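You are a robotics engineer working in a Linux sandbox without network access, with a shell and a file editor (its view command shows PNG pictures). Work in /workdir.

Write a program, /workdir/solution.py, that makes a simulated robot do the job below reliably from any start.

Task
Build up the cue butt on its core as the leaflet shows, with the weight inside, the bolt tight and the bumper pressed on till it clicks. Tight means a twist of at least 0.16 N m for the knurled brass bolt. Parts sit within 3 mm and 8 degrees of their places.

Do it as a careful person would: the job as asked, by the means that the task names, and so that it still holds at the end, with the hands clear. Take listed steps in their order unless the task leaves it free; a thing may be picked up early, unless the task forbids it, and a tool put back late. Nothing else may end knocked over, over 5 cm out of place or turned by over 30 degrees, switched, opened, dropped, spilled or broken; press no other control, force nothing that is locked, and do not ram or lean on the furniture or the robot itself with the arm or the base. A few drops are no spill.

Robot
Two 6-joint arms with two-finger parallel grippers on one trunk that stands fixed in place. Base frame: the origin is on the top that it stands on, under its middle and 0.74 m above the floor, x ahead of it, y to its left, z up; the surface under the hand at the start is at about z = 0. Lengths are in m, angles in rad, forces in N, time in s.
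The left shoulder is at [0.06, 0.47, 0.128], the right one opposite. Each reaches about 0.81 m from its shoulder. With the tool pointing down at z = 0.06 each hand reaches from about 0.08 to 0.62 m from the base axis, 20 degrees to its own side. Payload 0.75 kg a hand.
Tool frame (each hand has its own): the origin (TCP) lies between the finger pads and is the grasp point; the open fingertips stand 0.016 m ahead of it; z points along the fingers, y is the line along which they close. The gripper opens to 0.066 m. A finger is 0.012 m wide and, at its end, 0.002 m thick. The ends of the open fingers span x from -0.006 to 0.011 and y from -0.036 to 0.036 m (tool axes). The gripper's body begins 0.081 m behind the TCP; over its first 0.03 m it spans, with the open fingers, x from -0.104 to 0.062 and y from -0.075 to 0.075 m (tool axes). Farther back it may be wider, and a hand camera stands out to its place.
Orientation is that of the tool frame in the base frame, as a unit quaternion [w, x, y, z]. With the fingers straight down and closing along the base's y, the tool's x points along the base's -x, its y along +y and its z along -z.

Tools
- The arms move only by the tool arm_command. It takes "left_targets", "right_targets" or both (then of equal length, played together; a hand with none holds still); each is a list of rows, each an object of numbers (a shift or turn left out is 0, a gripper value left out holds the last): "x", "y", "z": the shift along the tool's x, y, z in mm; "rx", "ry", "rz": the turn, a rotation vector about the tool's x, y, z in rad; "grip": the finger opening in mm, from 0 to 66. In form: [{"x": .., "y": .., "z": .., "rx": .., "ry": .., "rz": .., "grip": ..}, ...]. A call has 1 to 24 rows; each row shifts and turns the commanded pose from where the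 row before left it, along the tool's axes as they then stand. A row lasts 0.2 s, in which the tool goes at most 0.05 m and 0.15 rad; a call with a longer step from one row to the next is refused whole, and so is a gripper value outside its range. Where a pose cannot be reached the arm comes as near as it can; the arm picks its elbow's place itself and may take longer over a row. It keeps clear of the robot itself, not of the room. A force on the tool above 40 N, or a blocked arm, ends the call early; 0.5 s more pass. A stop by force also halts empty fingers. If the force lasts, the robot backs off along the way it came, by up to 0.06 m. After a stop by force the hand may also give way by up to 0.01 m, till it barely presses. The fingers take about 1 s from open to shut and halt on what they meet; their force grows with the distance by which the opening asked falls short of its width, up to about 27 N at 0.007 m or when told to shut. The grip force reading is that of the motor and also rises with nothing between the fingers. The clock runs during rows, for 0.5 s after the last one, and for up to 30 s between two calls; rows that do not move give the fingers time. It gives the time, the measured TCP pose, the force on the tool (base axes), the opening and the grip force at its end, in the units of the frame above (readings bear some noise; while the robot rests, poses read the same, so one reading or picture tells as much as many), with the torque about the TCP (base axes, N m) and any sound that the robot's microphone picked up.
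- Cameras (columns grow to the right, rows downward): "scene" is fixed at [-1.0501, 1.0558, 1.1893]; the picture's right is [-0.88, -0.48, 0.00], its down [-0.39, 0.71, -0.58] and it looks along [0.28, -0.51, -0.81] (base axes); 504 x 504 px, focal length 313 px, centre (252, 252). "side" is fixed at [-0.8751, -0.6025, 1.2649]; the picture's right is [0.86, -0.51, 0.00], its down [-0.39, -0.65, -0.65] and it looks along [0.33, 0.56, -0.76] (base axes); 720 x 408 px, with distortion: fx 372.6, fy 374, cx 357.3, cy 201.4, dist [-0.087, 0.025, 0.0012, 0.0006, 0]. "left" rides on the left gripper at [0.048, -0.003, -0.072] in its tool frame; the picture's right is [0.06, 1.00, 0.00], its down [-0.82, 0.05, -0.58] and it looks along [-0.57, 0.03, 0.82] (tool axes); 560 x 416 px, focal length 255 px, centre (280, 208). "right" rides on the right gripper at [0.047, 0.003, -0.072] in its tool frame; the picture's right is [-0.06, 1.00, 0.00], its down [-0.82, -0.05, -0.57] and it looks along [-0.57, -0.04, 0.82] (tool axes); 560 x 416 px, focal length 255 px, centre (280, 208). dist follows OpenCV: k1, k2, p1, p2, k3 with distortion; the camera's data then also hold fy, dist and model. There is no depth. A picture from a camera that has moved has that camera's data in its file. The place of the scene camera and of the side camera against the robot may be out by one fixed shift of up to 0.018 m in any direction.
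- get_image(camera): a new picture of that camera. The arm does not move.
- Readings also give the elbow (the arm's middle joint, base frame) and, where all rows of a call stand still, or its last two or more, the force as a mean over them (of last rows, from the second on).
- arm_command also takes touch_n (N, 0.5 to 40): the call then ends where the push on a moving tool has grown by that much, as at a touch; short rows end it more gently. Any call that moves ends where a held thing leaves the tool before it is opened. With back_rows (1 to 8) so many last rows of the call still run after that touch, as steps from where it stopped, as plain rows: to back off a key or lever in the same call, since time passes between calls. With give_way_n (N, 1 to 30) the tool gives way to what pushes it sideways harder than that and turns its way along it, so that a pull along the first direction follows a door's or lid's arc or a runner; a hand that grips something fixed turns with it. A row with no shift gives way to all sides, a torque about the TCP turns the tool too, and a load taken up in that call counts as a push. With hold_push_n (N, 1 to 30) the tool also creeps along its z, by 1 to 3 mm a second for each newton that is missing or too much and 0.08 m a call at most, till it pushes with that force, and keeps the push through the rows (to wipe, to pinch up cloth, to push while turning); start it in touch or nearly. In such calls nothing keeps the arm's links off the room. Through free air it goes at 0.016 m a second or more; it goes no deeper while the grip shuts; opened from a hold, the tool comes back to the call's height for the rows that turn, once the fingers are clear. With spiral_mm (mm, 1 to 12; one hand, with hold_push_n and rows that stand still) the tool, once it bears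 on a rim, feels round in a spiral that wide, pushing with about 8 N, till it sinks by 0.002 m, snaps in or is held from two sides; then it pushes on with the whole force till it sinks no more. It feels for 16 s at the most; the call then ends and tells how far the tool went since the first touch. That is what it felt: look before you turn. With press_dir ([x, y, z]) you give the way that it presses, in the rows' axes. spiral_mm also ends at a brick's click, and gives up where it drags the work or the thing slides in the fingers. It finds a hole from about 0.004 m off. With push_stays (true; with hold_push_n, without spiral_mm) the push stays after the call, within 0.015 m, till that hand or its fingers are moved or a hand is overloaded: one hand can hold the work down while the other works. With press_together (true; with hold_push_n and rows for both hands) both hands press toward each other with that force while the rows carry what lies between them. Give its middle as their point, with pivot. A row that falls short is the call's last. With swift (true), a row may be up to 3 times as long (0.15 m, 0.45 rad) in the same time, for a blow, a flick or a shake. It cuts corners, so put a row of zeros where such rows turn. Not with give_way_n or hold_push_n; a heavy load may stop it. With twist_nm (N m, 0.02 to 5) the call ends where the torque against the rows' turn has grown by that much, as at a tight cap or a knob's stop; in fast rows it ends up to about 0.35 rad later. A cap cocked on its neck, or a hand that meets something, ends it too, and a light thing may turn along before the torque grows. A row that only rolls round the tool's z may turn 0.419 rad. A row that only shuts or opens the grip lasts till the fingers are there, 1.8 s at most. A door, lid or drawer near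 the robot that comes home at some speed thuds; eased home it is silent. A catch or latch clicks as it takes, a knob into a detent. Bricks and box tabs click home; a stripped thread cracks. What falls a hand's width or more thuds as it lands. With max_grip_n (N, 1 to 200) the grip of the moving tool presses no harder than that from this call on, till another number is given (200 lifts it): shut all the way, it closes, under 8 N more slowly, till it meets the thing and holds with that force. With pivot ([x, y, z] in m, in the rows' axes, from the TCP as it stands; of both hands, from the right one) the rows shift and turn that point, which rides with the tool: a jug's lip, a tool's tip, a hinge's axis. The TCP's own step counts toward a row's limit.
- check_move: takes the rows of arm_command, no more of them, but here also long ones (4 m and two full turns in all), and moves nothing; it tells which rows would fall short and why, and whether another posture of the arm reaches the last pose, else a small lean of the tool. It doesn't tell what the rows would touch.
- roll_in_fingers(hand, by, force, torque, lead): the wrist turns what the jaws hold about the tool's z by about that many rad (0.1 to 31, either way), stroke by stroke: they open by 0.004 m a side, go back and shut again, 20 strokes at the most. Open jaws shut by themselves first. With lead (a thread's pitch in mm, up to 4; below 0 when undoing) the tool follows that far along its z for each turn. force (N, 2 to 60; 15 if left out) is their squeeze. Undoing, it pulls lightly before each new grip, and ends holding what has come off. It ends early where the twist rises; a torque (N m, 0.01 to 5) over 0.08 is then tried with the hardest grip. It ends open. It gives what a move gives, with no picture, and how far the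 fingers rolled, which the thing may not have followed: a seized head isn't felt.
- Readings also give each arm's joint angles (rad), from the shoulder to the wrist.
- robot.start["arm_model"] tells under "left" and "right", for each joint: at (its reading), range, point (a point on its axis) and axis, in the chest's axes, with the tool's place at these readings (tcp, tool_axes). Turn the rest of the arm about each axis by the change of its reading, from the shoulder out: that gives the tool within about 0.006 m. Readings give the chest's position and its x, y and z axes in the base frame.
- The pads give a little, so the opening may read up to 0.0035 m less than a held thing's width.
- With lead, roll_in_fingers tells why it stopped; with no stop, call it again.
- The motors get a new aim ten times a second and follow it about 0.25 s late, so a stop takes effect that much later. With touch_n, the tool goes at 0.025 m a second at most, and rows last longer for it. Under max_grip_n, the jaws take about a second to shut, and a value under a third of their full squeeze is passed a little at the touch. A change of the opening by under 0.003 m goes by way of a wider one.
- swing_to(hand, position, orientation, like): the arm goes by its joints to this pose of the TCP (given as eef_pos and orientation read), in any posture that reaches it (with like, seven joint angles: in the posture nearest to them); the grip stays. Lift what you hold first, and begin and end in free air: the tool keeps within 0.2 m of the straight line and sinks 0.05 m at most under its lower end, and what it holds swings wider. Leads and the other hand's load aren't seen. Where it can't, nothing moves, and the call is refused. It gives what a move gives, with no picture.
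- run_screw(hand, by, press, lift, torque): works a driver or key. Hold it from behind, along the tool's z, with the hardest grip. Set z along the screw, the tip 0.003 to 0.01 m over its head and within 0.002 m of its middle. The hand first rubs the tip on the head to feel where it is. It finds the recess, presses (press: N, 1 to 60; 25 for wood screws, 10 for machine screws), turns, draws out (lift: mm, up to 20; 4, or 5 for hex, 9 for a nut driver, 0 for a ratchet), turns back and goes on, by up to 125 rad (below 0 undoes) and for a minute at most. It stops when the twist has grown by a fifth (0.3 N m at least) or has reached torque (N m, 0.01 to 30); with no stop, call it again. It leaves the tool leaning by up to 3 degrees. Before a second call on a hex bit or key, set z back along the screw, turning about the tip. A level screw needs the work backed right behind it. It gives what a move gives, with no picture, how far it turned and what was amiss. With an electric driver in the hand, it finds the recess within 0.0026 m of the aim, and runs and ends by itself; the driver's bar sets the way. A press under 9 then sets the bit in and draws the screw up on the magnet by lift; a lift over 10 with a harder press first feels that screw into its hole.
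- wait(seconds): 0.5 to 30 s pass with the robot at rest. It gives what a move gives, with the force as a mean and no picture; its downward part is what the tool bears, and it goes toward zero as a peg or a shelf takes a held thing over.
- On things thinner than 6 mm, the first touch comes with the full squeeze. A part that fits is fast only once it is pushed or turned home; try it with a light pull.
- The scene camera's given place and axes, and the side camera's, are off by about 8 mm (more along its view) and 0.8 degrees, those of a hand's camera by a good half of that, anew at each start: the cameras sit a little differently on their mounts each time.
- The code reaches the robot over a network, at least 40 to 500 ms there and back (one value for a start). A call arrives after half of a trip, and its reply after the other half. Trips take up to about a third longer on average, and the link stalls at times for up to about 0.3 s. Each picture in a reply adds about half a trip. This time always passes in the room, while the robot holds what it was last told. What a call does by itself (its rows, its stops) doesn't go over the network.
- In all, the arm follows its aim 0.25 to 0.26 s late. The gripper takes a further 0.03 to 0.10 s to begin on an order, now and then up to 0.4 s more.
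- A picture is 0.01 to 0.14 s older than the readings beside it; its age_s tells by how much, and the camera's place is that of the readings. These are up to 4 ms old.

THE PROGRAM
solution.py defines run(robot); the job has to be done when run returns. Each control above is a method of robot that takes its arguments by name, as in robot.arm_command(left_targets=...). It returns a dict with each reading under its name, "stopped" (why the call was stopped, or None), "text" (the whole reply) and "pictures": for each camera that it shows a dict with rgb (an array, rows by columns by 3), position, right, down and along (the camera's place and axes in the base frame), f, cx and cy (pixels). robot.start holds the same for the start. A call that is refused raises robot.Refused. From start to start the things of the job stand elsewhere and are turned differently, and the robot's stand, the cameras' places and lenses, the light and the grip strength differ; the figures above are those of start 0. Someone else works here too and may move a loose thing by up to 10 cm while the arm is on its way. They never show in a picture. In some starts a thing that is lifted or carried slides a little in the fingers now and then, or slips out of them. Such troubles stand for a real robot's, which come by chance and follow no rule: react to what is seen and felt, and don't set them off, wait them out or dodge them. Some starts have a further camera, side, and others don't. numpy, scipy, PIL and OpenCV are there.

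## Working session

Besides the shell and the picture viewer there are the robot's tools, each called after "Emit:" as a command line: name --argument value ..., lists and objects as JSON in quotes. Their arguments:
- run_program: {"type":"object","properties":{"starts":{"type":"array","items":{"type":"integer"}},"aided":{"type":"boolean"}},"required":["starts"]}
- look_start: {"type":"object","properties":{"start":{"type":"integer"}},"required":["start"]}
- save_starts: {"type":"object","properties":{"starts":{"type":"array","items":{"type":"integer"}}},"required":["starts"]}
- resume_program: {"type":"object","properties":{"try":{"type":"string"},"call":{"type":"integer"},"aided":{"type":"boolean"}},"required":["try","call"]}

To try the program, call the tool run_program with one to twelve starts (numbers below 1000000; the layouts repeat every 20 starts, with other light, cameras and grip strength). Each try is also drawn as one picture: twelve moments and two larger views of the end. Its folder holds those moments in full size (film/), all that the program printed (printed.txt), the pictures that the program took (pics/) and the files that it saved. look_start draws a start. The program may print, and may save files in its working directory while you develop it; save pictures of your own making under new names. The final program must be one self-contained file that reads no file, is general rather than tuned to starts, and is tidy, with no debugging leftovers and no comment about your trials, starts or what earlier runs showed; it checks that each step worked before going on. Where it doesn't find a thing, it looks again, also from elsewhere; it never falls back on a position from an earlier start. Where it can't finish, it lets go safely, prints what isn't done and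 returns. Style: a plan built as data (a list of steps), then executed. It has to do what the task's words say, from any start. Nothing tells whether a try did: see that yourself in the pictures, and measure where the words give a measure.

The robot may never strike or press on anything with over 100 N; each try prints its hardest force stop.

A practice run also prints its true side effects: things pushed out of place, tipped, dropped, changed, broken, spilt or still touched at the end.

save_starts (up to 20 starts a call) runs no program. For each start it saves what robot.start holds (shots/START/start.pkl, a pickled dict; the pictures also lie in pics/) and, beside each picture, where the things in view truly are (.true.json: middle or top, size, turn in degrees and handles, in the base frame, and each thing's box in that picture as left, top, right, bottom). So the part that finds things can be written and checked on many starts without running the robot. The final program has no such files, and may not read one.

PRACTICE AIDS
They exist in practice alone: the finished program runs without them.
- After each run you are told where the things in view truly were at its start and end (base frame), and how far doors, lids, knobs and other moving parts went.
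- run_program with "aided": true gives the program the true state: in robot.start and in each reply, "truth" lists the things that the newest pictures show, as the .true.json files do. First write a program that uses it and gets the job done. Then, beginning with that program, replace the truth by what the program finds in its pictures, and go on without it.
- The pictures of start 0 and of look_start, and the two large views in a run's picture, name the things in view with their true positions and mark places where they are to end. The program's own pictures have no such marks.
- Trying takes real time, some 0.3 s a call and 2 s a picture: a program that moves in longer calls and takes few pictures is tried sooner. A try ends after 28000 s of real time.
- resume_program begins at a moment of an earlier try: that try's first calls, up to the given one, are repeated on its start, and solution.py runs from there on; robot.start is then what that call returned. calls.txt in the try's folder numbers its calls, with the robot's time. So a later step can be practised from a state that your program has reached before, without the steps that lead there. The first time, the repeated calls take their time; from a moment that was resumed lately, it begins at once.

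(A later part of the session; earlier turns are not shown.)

```bash
cd /workdir; cat src/60_fit.py src/70_scene.py src/80_search.py
```

```text
# ------------------------------------------------------------------------------ measuring things


def outline(thing, view, blockers=(), framed=True):
    """Points and tangents of those of a thing's edges that a view shows, or would if it were not framed."""
    place, shape = thing.place, thing.shape
    scale = view.focal / length(thing.middle - view.eye)
    points, tangents = [], []
    for radius, height in [*shape.drums[:, :2], *shape.drums[:, ::2], *shape.rims]:
        spokes = thing.spokes(int(np.clip(1.6 * radius * scale, 8, 48)))
        points.append(place.point(height) + radius * spokes)
        tangents.append(np.cross(place.axis, spokes))
    aside = np.cross(place.axis, view.eye - place.foot)
    for radius, bottom, top in shape.drums[shape.drums[:, 0] < length(aside)]:
        near = radius / length(aside)
        count = int(np.clip((top - bottom) * length(aside) * scale**2 / view.focal / 4, 1, 24))
        heights = bottom + (top - bottom) * (np.arange(count)[:, None] + 0.5) / count
        for side in (1, -1):
            spoke = near * unit(np.cross(aside, place.axis)) + side * np.sqrt(1 - near**2) * unit(aside)
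            points.append(place.point(heights) + radius * spoke)
            tangents.append(np.tile(place.axis, (count, 1)))
    points, tangents = np.vstack(points), np.vstack(tangents)
    shown = ~thing.hides(points, view.eye, 0.2 * MM)
    if framed:
        shown &= visible(points, view, blockers, -1 * MM)
    return points[shown], tangents[shown]


def visible(points, view, blockers, shrink=0.0):
    shown = view.shows(points)
    for blocker in blockers:
        if blocker.may_hide(points, view.eye):
            shown &= ~blocker.hides(points, view.eye, shrink)
    return shown


def leeway(shifts, turns, axes=np.eye(3)):
    """How firmly a fit is tied to its first guess, from how far that may be off along and about some axes."""
    spread = np.r_[np.broadcast_to(shifts, 3) * MM, np.broadcast_to(turns, 3) * DEG]
    both = np.kron(np.eye(2), axes)
    return both / spread**2 @ both.T


GIRTH_DOUBT = 0.15 * MM
STANDING, TUMBLED = leeway((10, 10, 1), 0.4), leeway((10, 10, 3), 12)


def fit(thing, views, stiffness, blockers=(), reaches=(6, 4, 3, 2, 1.5, 1.5)):
    """Move a thing till its outline lies on the pictures' edges.

    Light and blur make a thing look a little stouter or slimmer, so that is found along with its place.
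    """
    stiffness = block_diag(stiffness, GIRTH_DOUBT**-2)
    moved = np.zeros(7)
    for reach in reaches:
        matrix, pull = stiffness, -stiffness @ moved
        for view in views:
            points, tangents = outline(thing, view, blockers)
            outward = unit(np.cross(thing.place.axis, np.cross(points - thing.middle, thing.place.axis)))
            points = points + moved[6] * outward
            found, normals, contrast = view.find_edges(points, tangents, reach)
            pixels = view.project(points + 1e-5 * np.array([0 * X, X, Y, Z])[:, None])
            slope = dot(pixels[1:] - pixels[0], normals).T / 1e-5
            slope = np.c_[slope, np.cross(points - thing.middle, slope), dot(slope, outward)]
            miss = dot(found - pixels[0], normals)
            weights = trust(contrast) / (1 + (3 * miss / reach) ** 2) * min(1, 60 / (len(points) + 1)) / 0.5**2
            if reach < 4:  # an edge belongs to the line of the outline that is nearest to it
                apart = found[:, None] - pixels[0]
                nearest = np.where(length(apart) < 3.5, np.abs(dot(apart, normals)), np.inf).min(axis=1, initial=np.inf)
                weights = weights * (np.abs(miss) < nearest + 0.6)
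            matrix, pull = matrix + slope.T * weights @ slope, pull + slope.T * weights @ miss
        step = np.linalg.solve(matrix, pull)
        moved += step
        axis = rotation(step[3:6]) @ thing.place.axis
        thing = thing.at(Place(thing.middle + step[:3] - axis * thing.shape.height / 2, axis))
    return thing


def agreement(thing, view, blockers=()):
    """The share of a thing's outline that lies on an edge of the picture, and the number of its points."""
    points, tangents = outline(thing, view, blockers)
    found, _, contrast = view.find_edges(points, tangents, 2)
    on_edge = np.exp(-0.5 * (length(found - view.project(points)) / 0.8) ** 2) * trust(contrast)
    return on_edge.sum() / (len(points) + 4), len(points)


def coat(thing, view, blockers=()):
    """Points well inside the faces of a thing that a view shows."""
    spokes, points = thing.spokes(20), []
    for radius, bottom, top in thing.shape.drums:
        facing = spokes[dot(spokes, unit(view.eye - thing.middle)) > 0.35]
        points += [thing.place.point(bottom + share * (top - bottom)) + radius * facing for share in (0.25, 0.5, 0.75)]
        points += [thing.place.point(height) + 0.82 * radius * spokes for height in (bottom, top)]
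    points = np.vstack(points)
    return points[visible(points, view, [thing], 0.2 * MM) & visible(points, view, blockers)]


# ---------------------------------------------------------------------------- room and clearance

LEAFLET_HALF_DEPTH, LEAFLET_HALF_WIDTH, LEAFLET_HEIGHT = 0.0965, 0.21, 0.265
LEAFLET_FACE = unit(np.array([LEAFLET_HEIGHT, LEAFLET_HALF_DEPTH]))
MAST_POLE = np.array([[0.0, 0.0, 0.09], [-0.17, 0.0, 0.59]])
MAST_FOOT = turned((51, 0, 58), (42, 58, 120))
ARM_BASE = turned((105, 0, 12), (72, 12, 85), (50, 85, 170))
PEDESTAL = turned((12.5, 0, 8), (7.5, 8, 11))
# What stands fast on the board: the rings' pedestals and two sockets.
BOARD_STANDS = [(x, y, PEDESTAL) for x, y, *_ in BOARD_RINGS]
BOARD_STANDS += [(-0.05, -0.24, turned((10, 0, 12), rims=[(6, 12)])), (0.07, -0.13, turned((10, 0, 12), rims=[(5, 12)]))]
# The hand's body as boxes in the tool's frame, each from its lowest to its highest corner.
HAND_BOXES = MM * np.array(
    [
        [[-36, -75, -115], [36, 75, -75]],
        [[-35, -35, -220], [35, 35, -115]],
        [[-106, -25, -135], [-36, 25, -81]],
        [[36, -25, -105], [64, 25, -68]],
    ]
)
# A finger's section: z, least and greatest x, thickness.
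FINGER = MM * np.array([[-75, -33, 28, 40], [-9, -11.5, 13, 12.5], [16, -3, 8, 2]])


def box_points(low, high, spacing):
    counts = np.ceil((high - low) / spacing).astype(int)
    cells = np.indices(counts + 1).reshape(3, -1).T
    return low + (high - low) * cells[np.any((cells == 0) | (cells == counts), axis=1)] / counts


BODY_POINTS = np.vstack([box_points(low, high, 25 * MM) for low, high in HAND_BOXES])


def finger_points(width):
    points = []
    for z in MM * np.array([16, 10, 3, -5, -15, -28, -42, -58]):
        low, high, thickness = (np.interp(z, FINGER[:, 0], FINGER[:, k]) for k in (1, 2, 3))
        xs = np.linspace(low, high, 3)
        points += [(x, side * (width / 2 + y), z) for x in xs for y in (0, thickness) for side in (1, -1)]
    return np.array(points)


class Scene:
    """What is known of the bench, and how far a hand is from all that."""

    def __init__(self, arms):
        self.board = self.leaflet = None  # their frames
        self.things = []
        self.fixtures = [Thing("mast", Place(np.zeros(3)), MAST_FOOT)]
        self.fixtures += [Thing("base", Place(arm.shoulder * [1, 1, 0]), ARM_BASE) for arm in arms]

    def set_board(self, board):
        self.board = board
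        self.fixtures += [Thing("stand", Place(apply(board, np.array([x, y, BOARD_TOP]))), s) for x, y, s in BOARD_STANDS]

    def find(self, kind):
        return [thing for thing in self.things if thing.kind == kind]

    def board_distance(self, points):
        return outside(np.abs((points - self.board[:3, 3]) @ self.board[:3, :2]) - BOARD_HALF)

    def ground(self, points):
        """The height of the table, the board or a ring's pedestal under these points."""
        on_pedestal = length((points[..., None, :] - apply(self.board, RING_MIDDLES))[..., :2]).min(axis=-1) < 13 * MM
        return np.where(on_pedestal, PEDESTAL_TOP, BOARD_TOP * (self.board_distance(points) < 0))

    def leaflet_distance(self, points):
        x, y, z = np.moveaxis(np.abs((points - self.leaflet[:3, 3]) @ self.leaflet[:3, :3]), -1, 0)
        face = (x - LEAFLET_HALF_DEPTH) * LEAFLET_FACE[0] + z * LEAFLET_FACE[1]
        return outside(np.stack([np.maximum(face, z - LEAFLET_HEIGHT), y - LEAFLET_HALF_WIDTH], axis=-1))

    def distance(self, points, skip=(), ground=True):
        """How far each point is from the nearest obstacle; good up to some centimetres."""
        nearest = distance_to_segment(points, *MAST_POLE) - 24 * MM
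        if self.leaflet is None:
            return np.minimum(nearest, points[..., 2] - LEAFLET_HEIGHT)
        beyond = np.stack([points[..., 2] - BOARD_TOP, self.board_distance(points)], axis=-1)
        floor = np.minimum(points[..., 2], outside(beyond))
        nearest = np.minimum(nearest, np.minimum(self.leaflet_distance(points) - 2 * MM, np.where(ground, floor, np.inf)))
        for thing in self.things + self.fixtures:
            reach = np.hypot(thing.shape.radius, thing.shape.height / 2) + 0.04
            near = np.all(np.abs(points - thing.middle) < reach, axis=-1)
            if thing not in skip and near.any():
                nearest[near] = np.minimum(nearest[near], thing.distance(points[near]))
        return nearest

    def clearance(self, arm, q, width=None, load=None, skip=(), low=False):
        """The least room about the arm at each of these joint angles.

        The hand's body needs more room than the fingers do, and counts as that much nearer.  In low
        work the fingers may come right down to the ground.
        """
        elbow, wrist, tool = arm.links(q)
        pose = tool @ arm.slack
        fingers = finger_points(arm.width if width is None else width)
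        if load is not None:
            fingers = np.vstack([fingers, load.skin()])
        forearm = elbow[:, None] + np.linspace(0, 1.1, 9)[:, None] * (wrist - elbow)[:, None]
        points = np.concatenate([apply(pose, np.vstack([fingers, BODY_POINTS])), forearm], axis=1)
        girth = np.repeat([0, 4 * MM, 42 * MM], [len(fingers), len(BODY_POINTS), 9])
        nearest = (self.distance(points, skip, (girth > 0) | (not low)) - girth).min(axis=1)
        for holder in self.find("holder"):
            core = apply(inverse(pose), holder.place.point(holder.shape.height - 15 * MM * np.arange(5)[:, None]))
            palm = outside(np.maximum(HAND_BOXES[:, 0] - core[..., None, :], core[..., None, :] - HAND_BOXES[:, 1]))
            nearest = np.minimum(nearest, palm.min(axis=(1, 2)) - 8 * MM)
        return nearest

    def route(self, arm, goal):
        """Joint angles, one set a row, along a free way to the goal."""
        start = arm.joints
        end_room = self.clearance(arm, np.array([start, goal]), load=arm.load)

        def leg(a, b):
            count = int(max(np.abs(b - a).max() / 0.13, length((b - a)[:3]) / 0.085)) + 1
            return a + (b - a) * np.arange(1, count + 1)[:, None] / count

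        def free(a, b):
            q = a + (b - a) * np.linspace(0, 1, 2 * len(leg(a, b)) + 2)[:, None]
            gone = length(arm.pose_at(q)[:, None, :3, 3] - arm.pose_at(np.array([start, goal]))[:, :3, 3])
            needed = np.minimum((end_room - 2 * MM + 0.15 * gone).min(axis=1), 25 * MM)
            return np.all(self.clearance(arm, q, load=arm.load) >= needed)

        def raised(q, height):
            """Higher up, and drawn in toward the shoulder as far as that takes."""
            pose = arm.pose_at(q)
            inward = (arm.shoulder - pose[:3, 3]) * [1, 1, 0]
            options = arm.joints_for(shifted(pose, height * Z + np.linspace(0, 0.5, 11)[:, None] * inward))
            return next((option for option in options if arm.room(option) > 0), q)

        heights = (0.04, 0.09, 0.15, 0.22, 0.28)
        firsts = [q for q in [start] + [raised(start, h) for h in heights] if free(start, q)]
        lasts = [q for q in [goal] + [raised(goal, h) for h in heights] if free(q, goal)]
        ways = [[start, a, b, goal] for a in firsts for b in lasts]
        high = [np.r_[q[0], -0.15, 1.35, 0, 1.8, q[5]] for q in (start, goal)]
        ways += [[start, a, *via, b, goal] for a in firsts for b in lasts for via in (high[:1], high[1:], high)]
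        for way in sorted(ways, key=lambda way: length(np.diff(way, axis=0)[:, :5]).sum()):
            if all(free(a, b) for a, b in zip(way[1:-2], way[2:-1])):
                return np.vstack([leg(a, b) for a, b in zip(way, way[1:]) if a is not b])
        raise Setback(f"no free way for the {arm.side} arm")

    def travel(self, arm, pose, **options):
        arm.follow(self.route(arm, arm.joints_for(pose)), **options)


# ------------------------------------------------------------------------------- finding things

CELL = 3 * MM
BENCH = np.stack(np.mgrid[-0.15:0.66:CELL, -0.51:0.51:CELL, 0:1], axis=-1)[:, :, 0]  # the table, as a grid
PAPER, GREEN = np.array([-0.08, -0.18]), np.array([-0.33, -0.03])  # redness and yellowness
# Brightness, redness, yellowness and mottling of each kind of thing, and how widely they vary.
LOOKS = {
    "black ring": ((-0.8, -0.05, -0.13, 0.05), (0.35, 0.05, 0.08, 0.08)),
    "checked ring": ((-0.35, -0.02, -0.04, 0.5), (0.3, 0.05, 0.09, 0.25)),
    "red ring": ((-0.35, 0.6, -0.12, 0.03), (0.3, 0.22, 0.08, 0.08)),
    "blue ring": ((-0.2, -0.38, -0.53, 0.03), (0.25, 0.12, 0.1, 0.08)),
    "sleeve": ((-0.42, 0.33, 0.25, 0.03), (0.33, 0.1, 0.15, 0.08)),
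    "cap": ((0.2, -0.07, -0.17, 0.02), (0.22, 0.03, 0.04, 0.08)),
    "weight": ((-0.25, 0.02, -0.04, 0.06), (0.3, 0.06, 0.08, 0.1)),
    "bolt": ((-0.25, 0.03, 0.16, 0.05), (0.35, 0.06, 0.13, 0.1)),
    "bumper": ((-1.2, -0.02, -0.1, 0.03), (0.3, 0.06, 0.08, 0.08)),
}


def attitudes():
    """Directions that a loose thing's axis may have, upright first."""
    axes = []
    for tilt in np.linspace(0, np.pi, 9):
        count = max(1, round(24 * np.sin(tilt)))
        axes += list(np.cos(tilt) * Z + np.sin(tilt) * heading(2 * np.pi * np.arange(count) / count))
    return axes


def likeness(view, chroma, tolerance):
    return np.exp(-0.5 * (length(view.tones(view.rgb)[..., 1:] - chroma) / tolerance) ** 2).astype(np.float32)


def find_leaflet(views):
    """The leaflet's frame: the one that has paper just inside its front face and none just outside."""
    papers = [cv2.GaussianBlur((2 * likeness(view, PAPER, 0.06) - 1) * view.clear, (0, 0), 2) for view in views]
    best, span = np.array([0.52, 0.0, 0.0]), np.array([0.2, 0.3, 0.5])
    for band in (0.03, 0.012, 0.005):
        rises, sides = np.linspace(0.1, 0.9, 6), np.linspace(-0.19, 0.19, 12)
        inside = [(band / 0.28, y) for y in sides] + [(k, s * (LEAFLET_HALF_WIDTH - band)) for k in rises for s in (1, -1)]
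        outside = [(k, s * (LEAFLET_HALF_WIDTH + band)) for k in rises for s in (1, -1)]
        points = [(LEAFLET_HALF_DEPTH * (k - 1), y, LEAFLET_HEIGHT * k) for k, y in inside + outside]
        points += [(-LEAFLET_HALF_DEPTH - band, y, 0) for y in sides]
        tried = best + span * np.mgrid[-1:1:17j, -1:1:17j, -1:1:13j].reshape(3, -1).T
        points = apply(level_frame(*tried.T), np.array(points))
        paper = sum(sample(paper, view.project(points)) for paper, view in zip(papers, views))
        score = paper[:, : len(inside)].sum(axis=1) - paper[:, len(inside) :].sum(axis=1)
        best, span = tried[score.argmax()], span * 0.22
    if np.maximum(paper[score.argmax(), : len(inside)], 0).sum() < 8:
        raise Setback("the leaflet was not seen")
    return level_frame(*best)


def fill(mask, view, points, value, margin=0):
    """Paint the convex outline of these points, as the view shows it, into a mask."""
    depth = (points - view.eye) @ view.camera[:3, 2]
    near, far = points[depth <= 0.02], points[depth > 0.02]
    share = (0.021 - depth[depth <= 0.02, None]) / (depth[depth > 0.02] - depth[depth <= 0.02, None])
    points = np.vstack([far, (near[:, None] + share[..., None] * (far - near[:, None])).reshape(-1, 3)])
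    if len(far):
        hull = cv2.convexHull(np.round(view.project(points)).astype(np.int32))
        cv2.fillConvexPoly(mask, hull, value)
        if margin:
            cv2.polylines(mask, [hull], True, value, 2 * margin + 1)


def bare_ground(scene, view, things):
    """For each pixel: 1 if it should show the table, 2 the board, 0 something else that is known."""
    ground = np.ones(view.clear.shape, np.uint8)
    corners = np.array([[-1, -1, 0], [1, -1, 0], [1, 1, 0], [-1, 1, 0]])
    bottom = corners * [*BOARD_HALF, 0]
    fill(ground, view, apply(scene.board, np.vstack([bottom, bottom + BOARD_TOP * Z])), 0, 2)
    fill(ground, view, apply(scene.board, corners * [*(BOARD_HALF - 3 * MM), 0] + BOARD_TOP * Z), 2)
    ridge = np.array([[0, s * LEAFLET_HALF_WIDTH, LEAFLET_HEIGHT] for s in (1, -1)])
    fill(ground, view, apply(scene.leaflet, np.vstack([corners * [LEAFLET_HALF_DEPTH, LEAFLET_HALF_WIDTH, 0], ridge])), 0, 3)
    fill(ground, view, np.vstack([end + 0.027 * corners for end in MAST_POLE]), 0)
    for thing in [*things, *scene.fixtures]:
        for radius, *heights in thing.shape.drums:
            fill(ground, view, np.vstack([thing.place.point(h) + radius * thing.spokes(16) for h in heights]), 0, 2)
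    return ground * (view.clear > 0)


def oddness(view, ground):
    """How unlike the wood round it each pixel of the ground is, and whether there is such wood."""
    tones = view.tones(cv2.GaussianBlur(view.rgb, (0, 0), 0.7)).astype(np.float32) * np.float32([0.25, 1, 1])
    odd, wooden = np.zeros(ground.shape, np.float32), np.zeros(ground.shape, np.float32)
    for label, chroma in ((1, [0.13, 0.09]), (2, [0, 0])):
        region = np.float32(ground == label)
        weights = region * (length(tones[..., 1:] - chroma) < 0.13)
        for _ in range(2):
            total = cv2.blur(weights, (45, 45))
            unlike = length(tones - cv2.blur(tones * weights[..., None], (45, 45)) / (total[..., None] + 1e-6))
            weights = np.float32(region * (unlike < 0.07))
        odd += region * np.minimum(unlike, 0.25)
        wooden += region * (total > 0.3 * cv2.blur(region, (45, 45)))
    return odd, wooden


def from_above(views, maps, weights, height):
    """A weighted mean, over the views, of maps of their pixels, on the bench's grid at some height."""
    total = count = 0
    for view, values, weight in zip(views, maps, weights):
        pixels = view.project(BENCH + height * Z)
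        weight = sample(weight, pixels) * np.minimum(0.3 / length(BENCH - view.eye), 1.3) ** 4
        total, count = total + weight * sample(values, pixels), count + weight
    return np.float32(total / (count + 0.1)), count


def find_holder(scene, views):
    """Find the holder by its green foot, then measure it."""
    usable = [np.float32(bare_ground(scene, view, []) > 0) for view in views]
    green, _ = from_above(views, [likeness(view, GREEN, 0.1) for view in views], usable, 0.02)
    green = cv2.GaussianBlur(green, (0, 0), 0.03 / CELL)
    if green.max() > 0.15:
        spot = BENCH[np.unravel_index(green.argmax(), green.shape)]
        views = best_views(views, spot, [], 5)
        _, holder = max(match(scene, Thing("holder", Place(spot)), [Z], views), key=lambda found: found[0])
        holder = fit(holder, views, STANDING)
        if max(agreement(holder, view)[0] for view in views) > 0.4:
            return holder
    raise Setback("the holder was not seen")


def without_streaks(strength):
    """A map less whatever runs on in a line for longer than any part does: edges and long shadows."""
    widened, streaks = cv2.dilate(strength, np.ones((3, 3))), 0
    for end in np.round(14 * heading(np.arange(20) * np.pi / 20)[:, :2]).astype(int):
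        line = cv2.line(np.zeros((29, 29), np.uint8), (14 - end).tolist(), (14 + end).tolist(), 1)
        streaks = np.maximum(streaks, cv2.morphologyEx(widened, cv2.MORPH_OPEN, line))
    return strength - streaks


def odd_spots(scene, views):
    """Places where something unknown seems to be, plainest first, and how well each cell has been seen."""
    maps, usable = zip(*(oddness(view, bare_ground(scene, view, scene.things)) for view in views))
    maps = [np.log(cv2.GaussianBlur(odd, (0, 0), 1) / 0.05 + 0.3) for odd in maps]
    heights = np.array([7, 18, 29, 40]) * MM
    layers, seen = zip(*(from_above(views, maps, usable, height) for height in heights))
    layers = np.array([without_streaks(cv2.GaussianBlur(layer, (0, 0), 0.8)) for layer in layers])
    strength, spots = layers.max(axis=0), []
    while strength.max() > 0.15 and len(spots) < 30:
        cell = np.unravel_index(strength.argmax(), strength.shape)
        spot = BENCH[cell] + Z * heights[layers[:, cell[0], cell[1]].argmax()]
        if scene.distance(spot[None], ground=False)[0] > 3 * MM:
            spots.append(spot)
        strength[length(BENCH - BENCH[cell]) < 0.024] = 0
    return spots, seen[1]


def best_views(views, point, blockers, count=3):
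    """The nearest few views that show a point and what is close about it."""
    about_it = point + 0.014 * np.array([X, -X, Y, -Y, Z, 0 * Z])
    shown = [(visible(about_it, view, blockers).mean(), view) for view in views]
    shown.sort(key=lambda entry: length(point - entry[1].eye) / (entry[0] + 0.01) ** 2)
    return [view for share, view in shown[:count] if share > 0.45]


def match(scene, thing, axes, views, within=0.024):
    """For each direction of its axis: the best place for a thing near where it is, and a rough score."""
    steps = np.arange(-within, within + 1e-6, 2.4 * MM)
    middles = thing.middle * [1, 1, 0] + np.array([(x, y, 0) for x in steps for y in steps])
    maps = [view.edges(max(1, round(1.5 * MM * view.focal / length(thing.middle - view.eye)))) for view in views]
    levels, at_edge = scene.ground(middles), np.abs(scene.board_distance(middles)) < 0.02
    for axis in axes:
        model = thing.at(Place(-axis * thing.shape.height / 2, axis))
        propped = at_edge & (0.1 < abs(axis[2]) < 0.99)
        tried = middles + Z * (levels * ~propped - model.skin(16)[:, 2].min())[:, None]
        model, score = model.at(Place(model.place.foot + tried[len(tried) // 2], axis)), 0
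        for view, edges in zip(views, maps):
            points, tangents = outline(model, view, framed=False)
            normals = view.normals(points, tangents)
            facing = np.round(np.arctan2(normals[:, 1], normals[:, 0]) * 8 / np.pi).astype(int) % 8
            pixels = np.round(view.project(points + (tried - model.middle)[:, None])).astype(int)
            values = edges[facing, np.clip(pixels[..., 1], 0, edges.shape[1] - 1), np.clip(pixels[..., 0], 0, edges.shape[2] - 1)]
            score = score + (values - 0.3).sum(axis=1) / np.sqrt(len(points) + 1)
        yield np.max(score), model.at(Place(tried[np.argmax(score)] - axis * thing.shape.height / 2, axis))


def colour_misfit(thing, view, blockers=()):
    """How many times its usual spread a thing's colour is off, in this view."""
    tones = view.tones(sample(view.rgb, view.project(coat(thing, view, blockers))))
    if len(tones) < 6:
        return 1.5
    usual, spread = LOOKS[thing.kind]
    return length((np.r_[np.median(tones, axis=0), np.median(np.abs(np.diff(tones[:, 0])))] - usual) / spread)


def merit(thing, views, blockers=()):
    """How sure it is that the thing is there: from 0.25 up it is likely, 0.6 is as good as it gets."""
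    shares, counts = np.array([agreement(thing, view, blockers) for view in views]).T
    misfits = np.array([colour_misfit(thing, view, blockers) for view in views])
    return np.average(shares - 0.1 * np.clip(misfits - 1.5, 0, 6), weights=counts + 1e-6)


def identify(scene, spot, kinds, views, blockers, within=0.024):
    """The thing of one of these kinds that best explains what the views show near a spot, and its merit."""
    best = (-np.inf, -np.inf, None)
    for kind in kinds:
        thing = Thing(kind, Place(spot - Z * SHAPES[kind].height / 2))
        axes = [axis for axis in attitudes() if axis[2] > -0.01 or kind in ("bolt", "bumper")]
        upright, *others = match(scene, thing, axes, views, within)
        for _, guess in [upright, *sorted(others, key=lambda found: -found[0])[:5]]:
            level = abs(guess.place.axis[2]) > 0.99
            guess = fit(guess, views, STANDING if level else TUMBLED, blockers)
            worth = merit(guess, views, blockers)
            size = sum(agreement(guess, view, blockers)[1] for view in views)
            best = max(best, ((worth - 0.15 + 0.05 * level) * np.sqrt(size), worth, guess), key=lambda entry: entry[0])
    return best[2], best[1]
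```

```bash
cd /workdir; cat src/85_grasp.py src/90_job.py; cat dev/util.py dev/truth.py dev/rec.py; cat tools/mk.sh tools/lib.py tools/ed.py
```

```text
# ------------------------------------------------------------------------------ choosing a grasp

PAD, TIP = 2.5 * MM, 16 * MM  # x of the pads' middle and z of the fingertips
TURNS = np.arange(24) * np.pi / 12
LEANS = DEG * np.array([0, -10, 10, -20, 20, -30, 30, -40, 40, -52, 52, -62, 62, -75, 75, -90, 90])
LEANS = np.r_[LEANS, np.pi - LEANS[:9]]
HOVER = 55 * MM
# How high above its foot each kind of thing is gripped, and how far past that the fingertips reach.
GRIPS = {
    "black ring": (2.5 * MM, 5.5 * MM),
    "checked ring": (4 * MM, 6 * MM),
    "red ring": (2.5 * MM, 5.5 * MM),
    "sleeve": (36 * MM, 12 * MM),
    "cap": (13 * MM, 9 * MM),
    "weight": (32 * MM, 8 * MM),
    "bolt": (20.5 * MM, 5.5 * MM),
    "bumper": (11 * MM, 8 * MM),
}


@dataclass(frozen=True, eq=False)
class Grasp:
    """A way to have a thing in a hand at some place, and how easy that is: the more the better."""

    ease: float
    arm: Arm = None
    pose: np.ndarray = None
    opening: float = None


NO_GRASP = Grasp(-np.inf)


def easiest(grasps):
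    return max(grasps, key=lambda grasp: grasp.ease, default=NO_GRASP)


def in_fingers(thing, lean):
    """The thing in the frame of a hand that holds it with this lean against its axis."""
    height, past = GRIPS[thing.kind]
    axis = downward(0, lean)[2]
    return thing.at(Place(np.array([PAD, 0, TIP - past]) - height * axis, axis))


def hand_poses(held, place):
    """Poses that bring a held thing to a place, one for each turn about its axis."""
    own = frame(axes_along(held.place.axis), held.place.foot)
    return frame(axes_along(place.axis) @ about(2, TURNS), place.foot) @ inverse(own)


def aligned(pose, held, place):
    """The pose nearest to this one that brings a held thing to a place."""
    axis = pose[:3, :3] @ held.place.axis
    axes = rotation(unit(np.cross(axis, place.axis)) * angle_between(axis, place.axis)) @ pose[:3, :3]
    return frame(axes, place.foot - axes @ held.place.foot)


def ease_of(scene, arm, runs, width, skip):
    """How easily the arm goes through each run of poses; minus infinity where it cannot."""
    q = arm.joints_for(runs)
    room = arm.room(q).min(axis=1)
    ease = np.minimum(room, 0.25) * 4 + 3 * np.minimum(np.nan_to_num(q[..., 1]).min(axis=1) + 0.2, 0)
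    able = (room > 0.03) & (np.ptp(q, axis=1).max(axis=1) < 1)
    clear = np.zeros(len(runs))
    if able.any():
        clear[able] = scene.clearance(arm, q[able].reshape(-1, 6), width, None, skip, True).reshape(able.sum(), -1).min(axis=1)
    return np.where(clear > 2 * MM, ease + 1.5 * np.log(np.clip(clear / (12 * MM), 0.01, 1)), -np.inf)


def depth_lost(scene, poses, width):
    """How far each pose has to be drawn back to keep the fingertips off the ground."""
    tips = apply(poses, np.vstack([finger_points(width)[:24], finger_points(width + 12 * MM)[:12]]))
    return np.maximum(scene.ground(tips) + 0.5 * MM - tips[..., 2], 0).max(axis=-1) / np.maximum(-poses[..., 2, 2], 0.01)


def grasp_on_bench(scene, arm, thing, lean):
    """The easiest way to take a thing up from where it is, or to put it down there, with this lean."""
    width, past = 2 * thing.shape.radius, GRIPS[thing.kind][1]
    poses = hand_poses(in_fingers(thing, lean), thing.place)
    lost = depth_lost(scene, poses, width)
    poses, lost = backed(poses, lost)[lost < past], lost[lost < past]
    runs = np.stack([poses, backed(poses, 0.4 * HOVER), backed(poses, HOVER), shifted(poses, 0.03 * Z)], axis=1)
    grasps = []
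    for gap, cost in ((7 * MM, 0), (3.5 * MM, 1)):
        ease = ease_of(scene, arm, runs, width + 2 * gap, [thing]) - cost - 2 * (lost / past) ** 2
        grasps += [Grasp(value, arm, pose, width + 2 * gap) for value, pose in zip(ease, poses)]
    return easiest(grasps)


def grasp_at_core(scene, arm, held, depth):
    """The easiest way to bring a held thing over the core and this far down."""
    holder = scene.find("holder")[0]
    poses = hand_poses(held, holder.place.raised(holder.shape.height))
    runs = np.stack([shifted(poses, rise * Z) for rise in (-depth, -depth / 2, 0, 0.025)], axis=1)
    opening = 2 * held.shape.radius + 10 * MM
    return easiest(Grasp(ease, arm, pose, opening) for ease, pose in zip(ease_of(scene, arm, runs, opening, [holder]), poses))


def lean_cost(lean):
    return 1.2 * abs(lean)


def direct_grasp(scene, arms, thing, depth):
    """The easiest grasp of a thing with which the same hand can then bring it to the core."""
    grasps = []
    for arm in arms:
        for lean in LEANS:
            grasp = grasp_on_bench(scene, arm, thing, lean)
            if grasp.ease > -np.inf:
                onward = grasp_at_core(scene, arm, in_fingers(thing, lean), depth)
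                grasps.append(replace(grasp, ease=grasp.ease + onward.ease - lean_cost(lean)))
    return easiest(grasps)


# -------------------------------------------------------------------------------------- the job

# Where a hand looks from to survey the bench: x, y to its own side, its yaw and its lean.
SURVEY = [
    (0.36, 0.42, 0, 0),
    (0.33, 0.20, 0, 0),
    (0.20, 0.18, 0, 0),
    (0.08, 0.18, 0, 0),
    (-0.03, 0.20, -90, 0),
    (0.22, 0.10, -90, 0),
    (0.30, 0.28, -90, 0),
    (0.36, 0.42, -90, 0),
    (0.30, 0.20, -150, 0),
    (0.25, 0.15, -40, -28),
    (0.25, 0.25, 30, 14),
]
SURVEY_HEIGHT = 0.315
SEAT = 56 * MM  # of the first ring, above the holder's foot


class Job:
    def __init__(self, robot):
        self.robot = robot
        self.arms = [Arm(robot, side) for side in ("left", "right")]
        self.scene = Scene(self.arms)
        self.views = []
        self.stack = []  # the parts on the core

    @property
    def holder(self):
        return self.scene.find("holder")[0]

    @property
    def seat(self):
        return SEAT + sum(part.shape.height for part in self.stack)

    def park(self, arm):
        pose = frame(downward(0), [0.28, 0.47 * arm.sign, SURVEY_HEIGHT])
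        if length((arm.pose - pose)[:3, 3]) > 0.03:
            self.scene.travel(arm, pose)

    def make_way(self, arm):
        for other in self.arms:
            if other is not arm:
                self.park(other)

    def survey(self):
        for arm in self.arms:
            arm.anchor()
            self.park(arm)
        for arm in self.arms:
            calibrate_mount(arm.look())
            for x, y, yaw, lean in SURVEY:
                self.scene.travel(arm, frame(downward(yaw * DEG * arm.sign, lean * DEG), [x, y * arm.sign, SURVEY_HEIGHT]))
                self.views.append(arm.look())
            self.park(arm)
        self.scene.set_board(calibrate(self.arms, self.views))
        self.scene.leaflet = find_leaflet(self.views)
        self.scene.things.append(find_holder(self.scene, self.views))

    def others(self, thing):
        return [other for other in self.scene.things if other is not thing]

    def pick(self, thing, grasp):
        arm, scene = grasp.arm, self.scene
        self.make_way(arm)
        held, pose, views = thing.moved(inverse(grasp.pose)), grasp.pose, []
        scene.travel(arm, backed(pose, HOVER), grip=grasp.opening)
        stiffness = leeway((5, 5, 0.7), 0.5 if thing.place.tilt < 0.05 else 5)
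        found = thing
        for distance in (0.5 * HOVER, 0):
            self.robot.tag = ("pick", thing.kind, distance)
            views.append(arm.look())
            found = fit(found, views, stiffness, self.others(thing))
            note("pick", thing.kind, (found.middle - thing.middle) / MM, agreement(found, views[-1]))
            pose = aligned(pose, held, found.place)
            pose = backed(pose, depth_lost(scene, pose, 2 * thing.shape.radius))
            if distance:
                arm.settle(backed(pose, distance), pose[:3, 2], within=1 * MM)
        arm.slide(pose, 0.04)
        note("at", (inverse(pose) @ arm.pose)[:3, 3] / MM)
        arm.grip(2 * thing.shape.radius - 8 * MM)
        arm.grip(2 * thing.shape.radius - 8 * MM)
        note("shut", (inverse(pose) @ arm.pose)[:3, 3] / MM, arm.width / MM, arm.reply[arm.side + "_gripper_force"])
        arm.load = found.moved(inverse(arm.pose))
        arm.gripped = arm.load = arm.load.moved(frame(np.eye(3), -Y * arm.load.middle[1]))
        scene.things.remove(thing)
        arm.slide(shifted(arm.pose, 0.03 * Z), 0.04)
        self.robot.tag = ("held", thing.kind)
        self.measure_load(arm.look())

    def measure_load(self, view):
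        arm = view.arm
        held = fit(arm.gripped.moved(view.hand), [view], leeway((1, 0.4, 0.7), (1, 2.5, 1), view.hand[:3, :3]))
        before, arm.load = arm.gripped, held.moved(inverse(view.hand))
        note("load", arm.load.middle / MM, (arm.load.middle - before.middle) / MM, arm.load.place.axis / DEG, agreement(held, view), arm.width / MM)

    def bring_over_core(self, arm, depth):
        scene = self.scene
        grasp = grasp_at_core(scene, arm, arm.load, depth)
        pose, top = grasp.pose, self.holder.place.raised(self.holder.shape.height)
        forward = unit(-pose[:3, 0] * [1, 1, 0])
        rim = top.foot + 12 * MM * heading(TURNS)
        for shift in MM * np.arange(0, 45, 5):
            beside = shifted(pose, 16 * MM * Z + shift * forward)
            if not arm.load.moved(beside).hides(rim, apply(beside, arm.mount[:3, 3])).any():
                break
        views = []
        for side in (-1, 1):
            scene.travel(arm, shifted(beside, side * 15 * MM * pose[:3, 1]))
            self.robot.tag = ("core", arm.load.kind, side)
            views.append(arm.look())
            self.measure_load(views[-1])
        holder = self.holder
        blockers = [arm.load.moved(view.hand) for view in views]
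        found = fit(holder, views, leeway((5, 5, 1.5), 0.3), blockers[1:])
        core = replace(found, shape=turned((9, min(self.seat / MM, 163), 163.6), rims=CORE_TOP))
        core = fit(core, views, leeway((1, 1, 1), 0.05), (), (2, 1.5, 1.5))
        note("holder", (found.middle - holder.middle) / MM, (core.middle - found.middle) / MM, agreement(core, views[0]), agreement(core, views[1]))
        holder.place = found.place
        pose = aligned(pose, arm.load, core.place.raised(holder.shape.height))
        arm.slide(shifted(pose, 12 * MM * Z))
        arm.settle(shifted(pose, 4 * MM * Z), -Z, arm.load.place.foot, 0.4 * MM)
        self.robot.tag = ("over", arm.load.kind)
        self.measure_load(arm.look())
        note("over", (apply(arm.pose, arm.load.place.foot) - core.place.point(holder.shape.height)) / MM)
        return grasp, pose

    def lower(self, arm, pose, touch=10):
        try:
            arm.slide(pose, 0.025, touch_n=touch, learn=0)
        except Setback as e:
            note(str(e)[:90])
        note("lowered", (arm.pose - pose)[:3, 3] / MM, arm.reply[arm.side + "_ft_force"])

    def let_go(self, arm, opening, top):
        arm.grip(opening)
        arm.grip(opening)
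        note("released", extra(arm))
        arm.load = None
        rise = top + 0.03 - arm.pose[2, 3]
        arm.slide(shifted(arm.pose, rise * Z), 0.08)

    def take(self, kind, depth):
        options = [(direct_grasp(self.scene, self.arms, thing, depth), thing) for thing in self.scene.find(kind)]
        grasp, thing = max(options, key=lambda option: option[0].ease)
        note(kind, grasp.arm.side, round(grasp.ease, 1), grasp.pose[:3, 2])
        self.pick(thing, grasp)
        return grasp.arm

    def thread(self, kind):
        height = self.holder.shape.height
        depth = min(height - self.seat - 5 * MM, 0.06)
        arm = self.take(kind, depth)
        grasp, pose = self.bring_over_core(arm, depth)
        self.lower(arm, shifted(pose, -min(depth, 8 * MM) * Z))
        depths = np.arange(0, height - self.seat - (GRIPS[kind][1] - GRIPS[kind][0]).__abs__() * ("ring" in kind) - 2.5 * MM, 2 * MM)
        q = arm.joints_for(shifted(pose, -depths[:, None] * Z))
        free = (arm.room(q) > 0) & (self.scene.clearance(arm, np.nan_to_num(q), grasp.opening, None, [self.holder]) > MM)
        depth = depths[np.cumprod(free).sum() - 1]
        note("depth", depth / MM, (height - self.seat) / MM)
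        self.lower(arm, shifted(pose, -depth * Z))
        part = arm.load
        self.let_go(arm, grasp.opening, self.holder.place.foot[2] + height)
        drum = [15 * MM, self.seat, self.seat + part.shape.height]
        self.stack.append(part)
        self.holder.shape = replace(self.holder.shape, drums=np.vstack([self.holder.shape.drums, drum]))
        self.robot.tag = ("after", kind)
        arm.look()
_NOTES=open('notes.txt','w')
def note(*a):
    def f(x):
        if isinstance(x,(float,np.floating)): return '%.2f'%x
        if isinstance(x,tuple): return '('+' '.join(map(f,x))+')'
        if isinstance(x,(np.ndarray,list)): return np.array2string(np.array(x),precision=1,suppress_small=True)
        return str(x)
    print(REC.n,*map(f,a),file=_NOTES,flush=True)
def all_truth():
    T={}
    for e in REC.log:
        for o in e['res'].get('truth',[]):
            if not any(length(np.subtract(o['centre'],p['centre']))<.004 for p in T.setdefault(o['name'],[])): T[o['name']].append(o)
    return [o for l in T.values() for o in l]
def dump(job,name):
    import pickle
    pickle.dump(dict(arms=[{k:v for k,v in vars(a).items() if k not in('robot','reply','load','gripped')} for a in job.arms],board=job.scene.board,leaflet=job.scene.leaflet,things=[(t.kind,t.place.foot,t.place.axis,t.shape.drums,t.shape.rims) for t in job.scene.things],stack=[p.kind for p in job.stack],n=REC.n),open(name+'.pkl','wb'))

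def restore(robot,path):
    import pickle
    d=pickle.load(open(path,'rb')); job=Job.__new__(Job); job.robot=robot; job.arms=[]
    for v in d['arms']:
        a=Arm.__new__(Arm); vars(a).update(v); a.robot=robot; a.load=None; a.note(robot.start); job.arms.append(a)
    sc=job.scene=Scene(job.arms); sc.set_board(d['board']); sc.leaflet=d['leaflet']; job.views=[]
    sc.things=[Thing(k,Place(f,ax),Shape(np.vstack([SHAPES[k].drums,dr[4:]]),SHAPES[k].rims) if k=='holder' else None) for k,f,ax,dr,ri in d['things']]
    job.stack=[Thing(k,Place(0*Z)) for k in d['stack']]
    return job
def near_core(job):
    note('TRUTH',*[(o['name'][:5],*[str(round(c*1000)) for c in o['centre']],o['yaw'],o['tilt']) for o in job.robot.truth if o['name'] in KIND and 'ring' not in o['name'] and length(np.subtract(o['centre'],job.holder.middle)[:2])<.04])
def extra(arm):
    return ' | '.join(l for l in arm.reply['text'].split('\n') if not l.startswith(('left','right','chest','time_s')))
KIND={'butt core holder':'holder','black ring':'black ring','checked ring':'checked ring','red ring':'red ring','blue ring':'blue ring','brown burl sleeve':'sleeve','white butt cap':'cap','steel balance weight':'weight','knurled brass bolt':'bolt','rubber bumper':'bumper'}
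def truth_scene(arms,truth):
    sc=Scene(arms)
    for o in truth:
        c=np.array(o['centre'])
        if 'board' in o['name']: sc.board=level_frame(c[0],c[1],(o['yaw']+90)*DEG)
        elif 'leaflet' in o['name']: sc.leaflet=level_frame(c[0],c[1],(o['yaw']+90)*DEG)
        else: k=KIND[o['name']]; sc.things.append(Thing(k,Place(c-Z*SHAPES[k].height/2)))
    return sc


# ---- development wrapper ----
import pickle as _pk, time as _tm, traceback as _tb
class _Rec:
    def __init__(s, robot):
        s._r = robot; s.start = robot.start; s.Refused = robot.Refused
        s.log = [dict(kind='start', res=robot.start)]; s.tag = None; s.n = 0; s.t = 0
    def __getattr__(s, name):
        def call(**k):
            res = getattr(s._r, name)(**k); s.n += 1; s.t = res.get('time_s', s.t)
            keep = {a: b for a, b in res.items() if a != 'pictures'}
            keep['pictures'] = {c: {a: b for a, b in p.items() if a != 'rgb'} for c, p in (res.get('pictures') or {}).items()}
            s.log.append(dict(kind=name, n=s.n, args=k, res=keep, tag=s.tag))
            if 'truth' in res: s.truth = res['truth']
            return res
        return call
    def save(s):
        s.log[0] = dict(kind='start', res={**s.start, 'pictures': {c: {a: b for a, b in p.items() if a != 'rgb'} for c, p in s.start['pictures'].items()}})
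        _pk.dump(s.log, open('log.pkl', 'wb'))
_run = run
def run(robot):
    global REC
    REC = _Rec(robot); t = _tm.time()
    try: _run(REC)
    except Exception: print(_tb.format_exc())
    finally:
        REC.save(); print('wall', round(_tm.time() - t), 'cpu', round(_tm.process_time()), 'calls', REC.n, 'sim', REC.t)
#!/bin/bash
cd /workdir; cat src/*.py dev/truth.py "$@" dev/rec.py > solution.py; python -m pyflakes solution.py 2>/dev/null; python -m py_compile solution.py
import pickle,sys,glob,time,os
import numpy as np
if os.path.exists('/workdir/v/a.png'): os.remove('/workdir/v/a.png')
for f in sorted(glob.glob('/workdir/src/*.py')): exec(compile(open(f).read(),f,'exec'))
np.set_printoptions(precision=2,suppress=True,linewidth=200)
def load(d):
    log=pickle.load(open(d+'/log.pkl','rb'))
    files={c:iter(sorted(glob.glob(f'{d}/pics/*_{c}.png'),key=lambda f:int(os.path.basename(f).split('_')[0]))) for c in('left','right')}
    def rgb(n,c): return cv2.imread(next(files[c]))[...,::-1].copy()
    class R: start=log[0]['res']
    arms={s:Arm(R,s) for s in('left','right')}; views=[]; truth={}
    for e in log:
        r=e['res']
        if 'left_width' in r:
            for a in arms.values(): a.note(r)
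        for o in r.get('truth',[]):
            if not any(length(np.subtract(o['centre'],p['centre']))<.004 for p in truth.setdefault(o['name'],[])): truth[o['name']].append(o)
        for c,p in (r.get('pictures') or {}).items():
            if c in arms:
                v=View(arms[c],{**p,'rgb':rgb(e.get('n',0),c)}); v.tag=e.get('tag'); v.n=e.get('n',0); v.truth=r.get('truth'); views.append(v)
    return log,list(arms.values()),views,truth
def tile(ims,n,f='v/a.png'):
    h=max(i.shape[0] for i in ims); w=max(i.shape[1] for i in ims)
    ims=[np.pad(i,((0,h-i.shape[0]),(0,w-i.shape[1]),(0,0))) for i in ims]
    ims=ims+[0*ims[0]]*(-len(ims)%n); cv2.imwrite('/workdir/'+f,np.clip(np.vstack([np.hstack(ims[i:i+n]) for i in range(0,len(ims),n)])[...,::-1],0,255).astype(np.uint8))
def dots(im,px,c=(0,255,0),k=1,o=0):
    for p in np.reshape(px,(-1,2)):
        p=np.round((p-o+.5)*k-.5).astype(int)
        if 0<=p[0]<im.shape[1] and 0<=p[1]<im.shape[0]: im[p[1],p[0]]=c
    return im
def load_old(d):
    log=pickle.load(open(d+'/log.pkl','rb'))
    class R: start={**pickle.load(open('/workdir/shots/2/start.pkl','rb')),**log[0]['res']}
    arms={s:Arm(R,s) for s in('left','right')}; views=[]
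    for c in arms: v=View(arms[c],R.start['pictures'][c]); v.tag=None; views.append(v)
    for e in log:
        if e['kind']=='pic':
            a=arms[e['cam']]; a.note(e['last']); v=View(a,e['res']['pictures'][e['cam']]); v.tag=e['tag']; views.append(v)
    return list(arms.values()),views,R.start['truth']
exec(open('/workdir/dev/truth.py').read())
def unwrap(v,place,rs,z,n=90):
    d=unit((v.eye-place.foot)-dot(v.eye-place.foot,place.axis)*place.axis); e=np.cross(place.axis,d)
    a=np.arange(n)*2*np.pi/n; P=place.point(z)+rs[:,None,None]*(np.cos(a)[:,None]*d+np.sin(a)[:,None]*e)
    return sample(v.rgb,v.project(P))
def show(thing,v,size=110,k=3,blockers=(),mark=True):
    c=v.project(thing.middle); o=np.round(c-size/2).astype(int); im=cv2.getRectSubPix(v.rgb,(size,size),tuple(map(float,o+(size-1)/2))); im=cv2.resize(im,None,fx=k,fy=k,interpolation=cv2.INTER_CUBIC)
    im=255*(np.clip(im,0,255)/255)**.75
    if mark:
        px=v.project(outline(thing,v,blockers)[0])
        for d in((0,0),(1/k,0),(0,1/k),(1/k,1/k)): dots(im,px+d,(0,255,0),k,o)
    return im
def load_cal(s,run='006'):
    log,arms,views,truth=load(f'runs/{run}_start{s}'); *C,B=pickle.load(open(f'v/c{run}_{s}.pkl','rb'))
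    for a,c in zip(arms,C): a.offset,a.slack,a.mount=c
    for v in views: v.refresh()
    T=[o for l in truth.values() for o in l]; sc=truth_scene(arms,T); D=B@inverse(sc.board)
    calibrate_colours(arms,views,B); sc.things=[t.moved(D) for t in sc.things]; sc.set_board(B); sc.leaflet=D@sc.leaflet
    for t,o in zip(sc.things,[o for o in T if o['name'] in KIND]): t.true_tilt=o['tilt']
    return arms,views,sc
def load_run(d,state):
    """views of a (resumed) run with the calibration of a dumped state"""
    log=pickle.load(open(f'runs/{d}/log.pkl','rb')); S=pickle.load(open(f'runs/{state}.pkl','rb')); arms={}
    for v in S['arms']: a=Arm.__new__(Arm); vars(a).update(v); a.load=None; arms[a.side]=a
    files={c:iter(sorted(glob.glob(f'runs/{d}/pics/*_{c}.png'),key=lambda f:int(os.path.basename(f).split('_')[0]))) for c in arms}
    sc=Scene(list(arms.values())); sc.set_board(S['board']); sc.leaflet=S['leaflet']
    sc.things=[Thing(k,Place(f,ax),Shape(dr,ri) if k=='holder' and S['stack'] else None) for k,f,ax,dr,ri in S['things']]; views=[]
    for e in log:
        r=e['res']
        if 'left_width' in r:
            for a in arms.values(): a.note(r)
        for c,p in (r.get('pictures') or {}).items():
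            if c in arms:
                f=next(files[c]); v=View(arms[c],{**p,'rgb':cv2.imread(f)[...,::-1].copy()}); v.tag=e.get('tag') or ('',''); v.n=e.get('n',0); v.truth=r.get('truth'); v.file=f; views.append(v)
    return list(arms.values()),views,sc
def sub(f,a,b,n=1):
    f='/workdir/'+f; s=open(f).read(); assert s.count(a)>=1,(f,a); open(f,'w').write(s.replace(a,b) if n==0 else s.replace(a,b,n))
def between(f,a,b,new):
    """replace from the start of a up to (not including) b"""
    f='/workdir/'+f; s=open(f).read(); i=s.index(a); j=s.index(b,i+1) if b else len(s); open(f,'w').write(s[:i]+new+s[j:])
```

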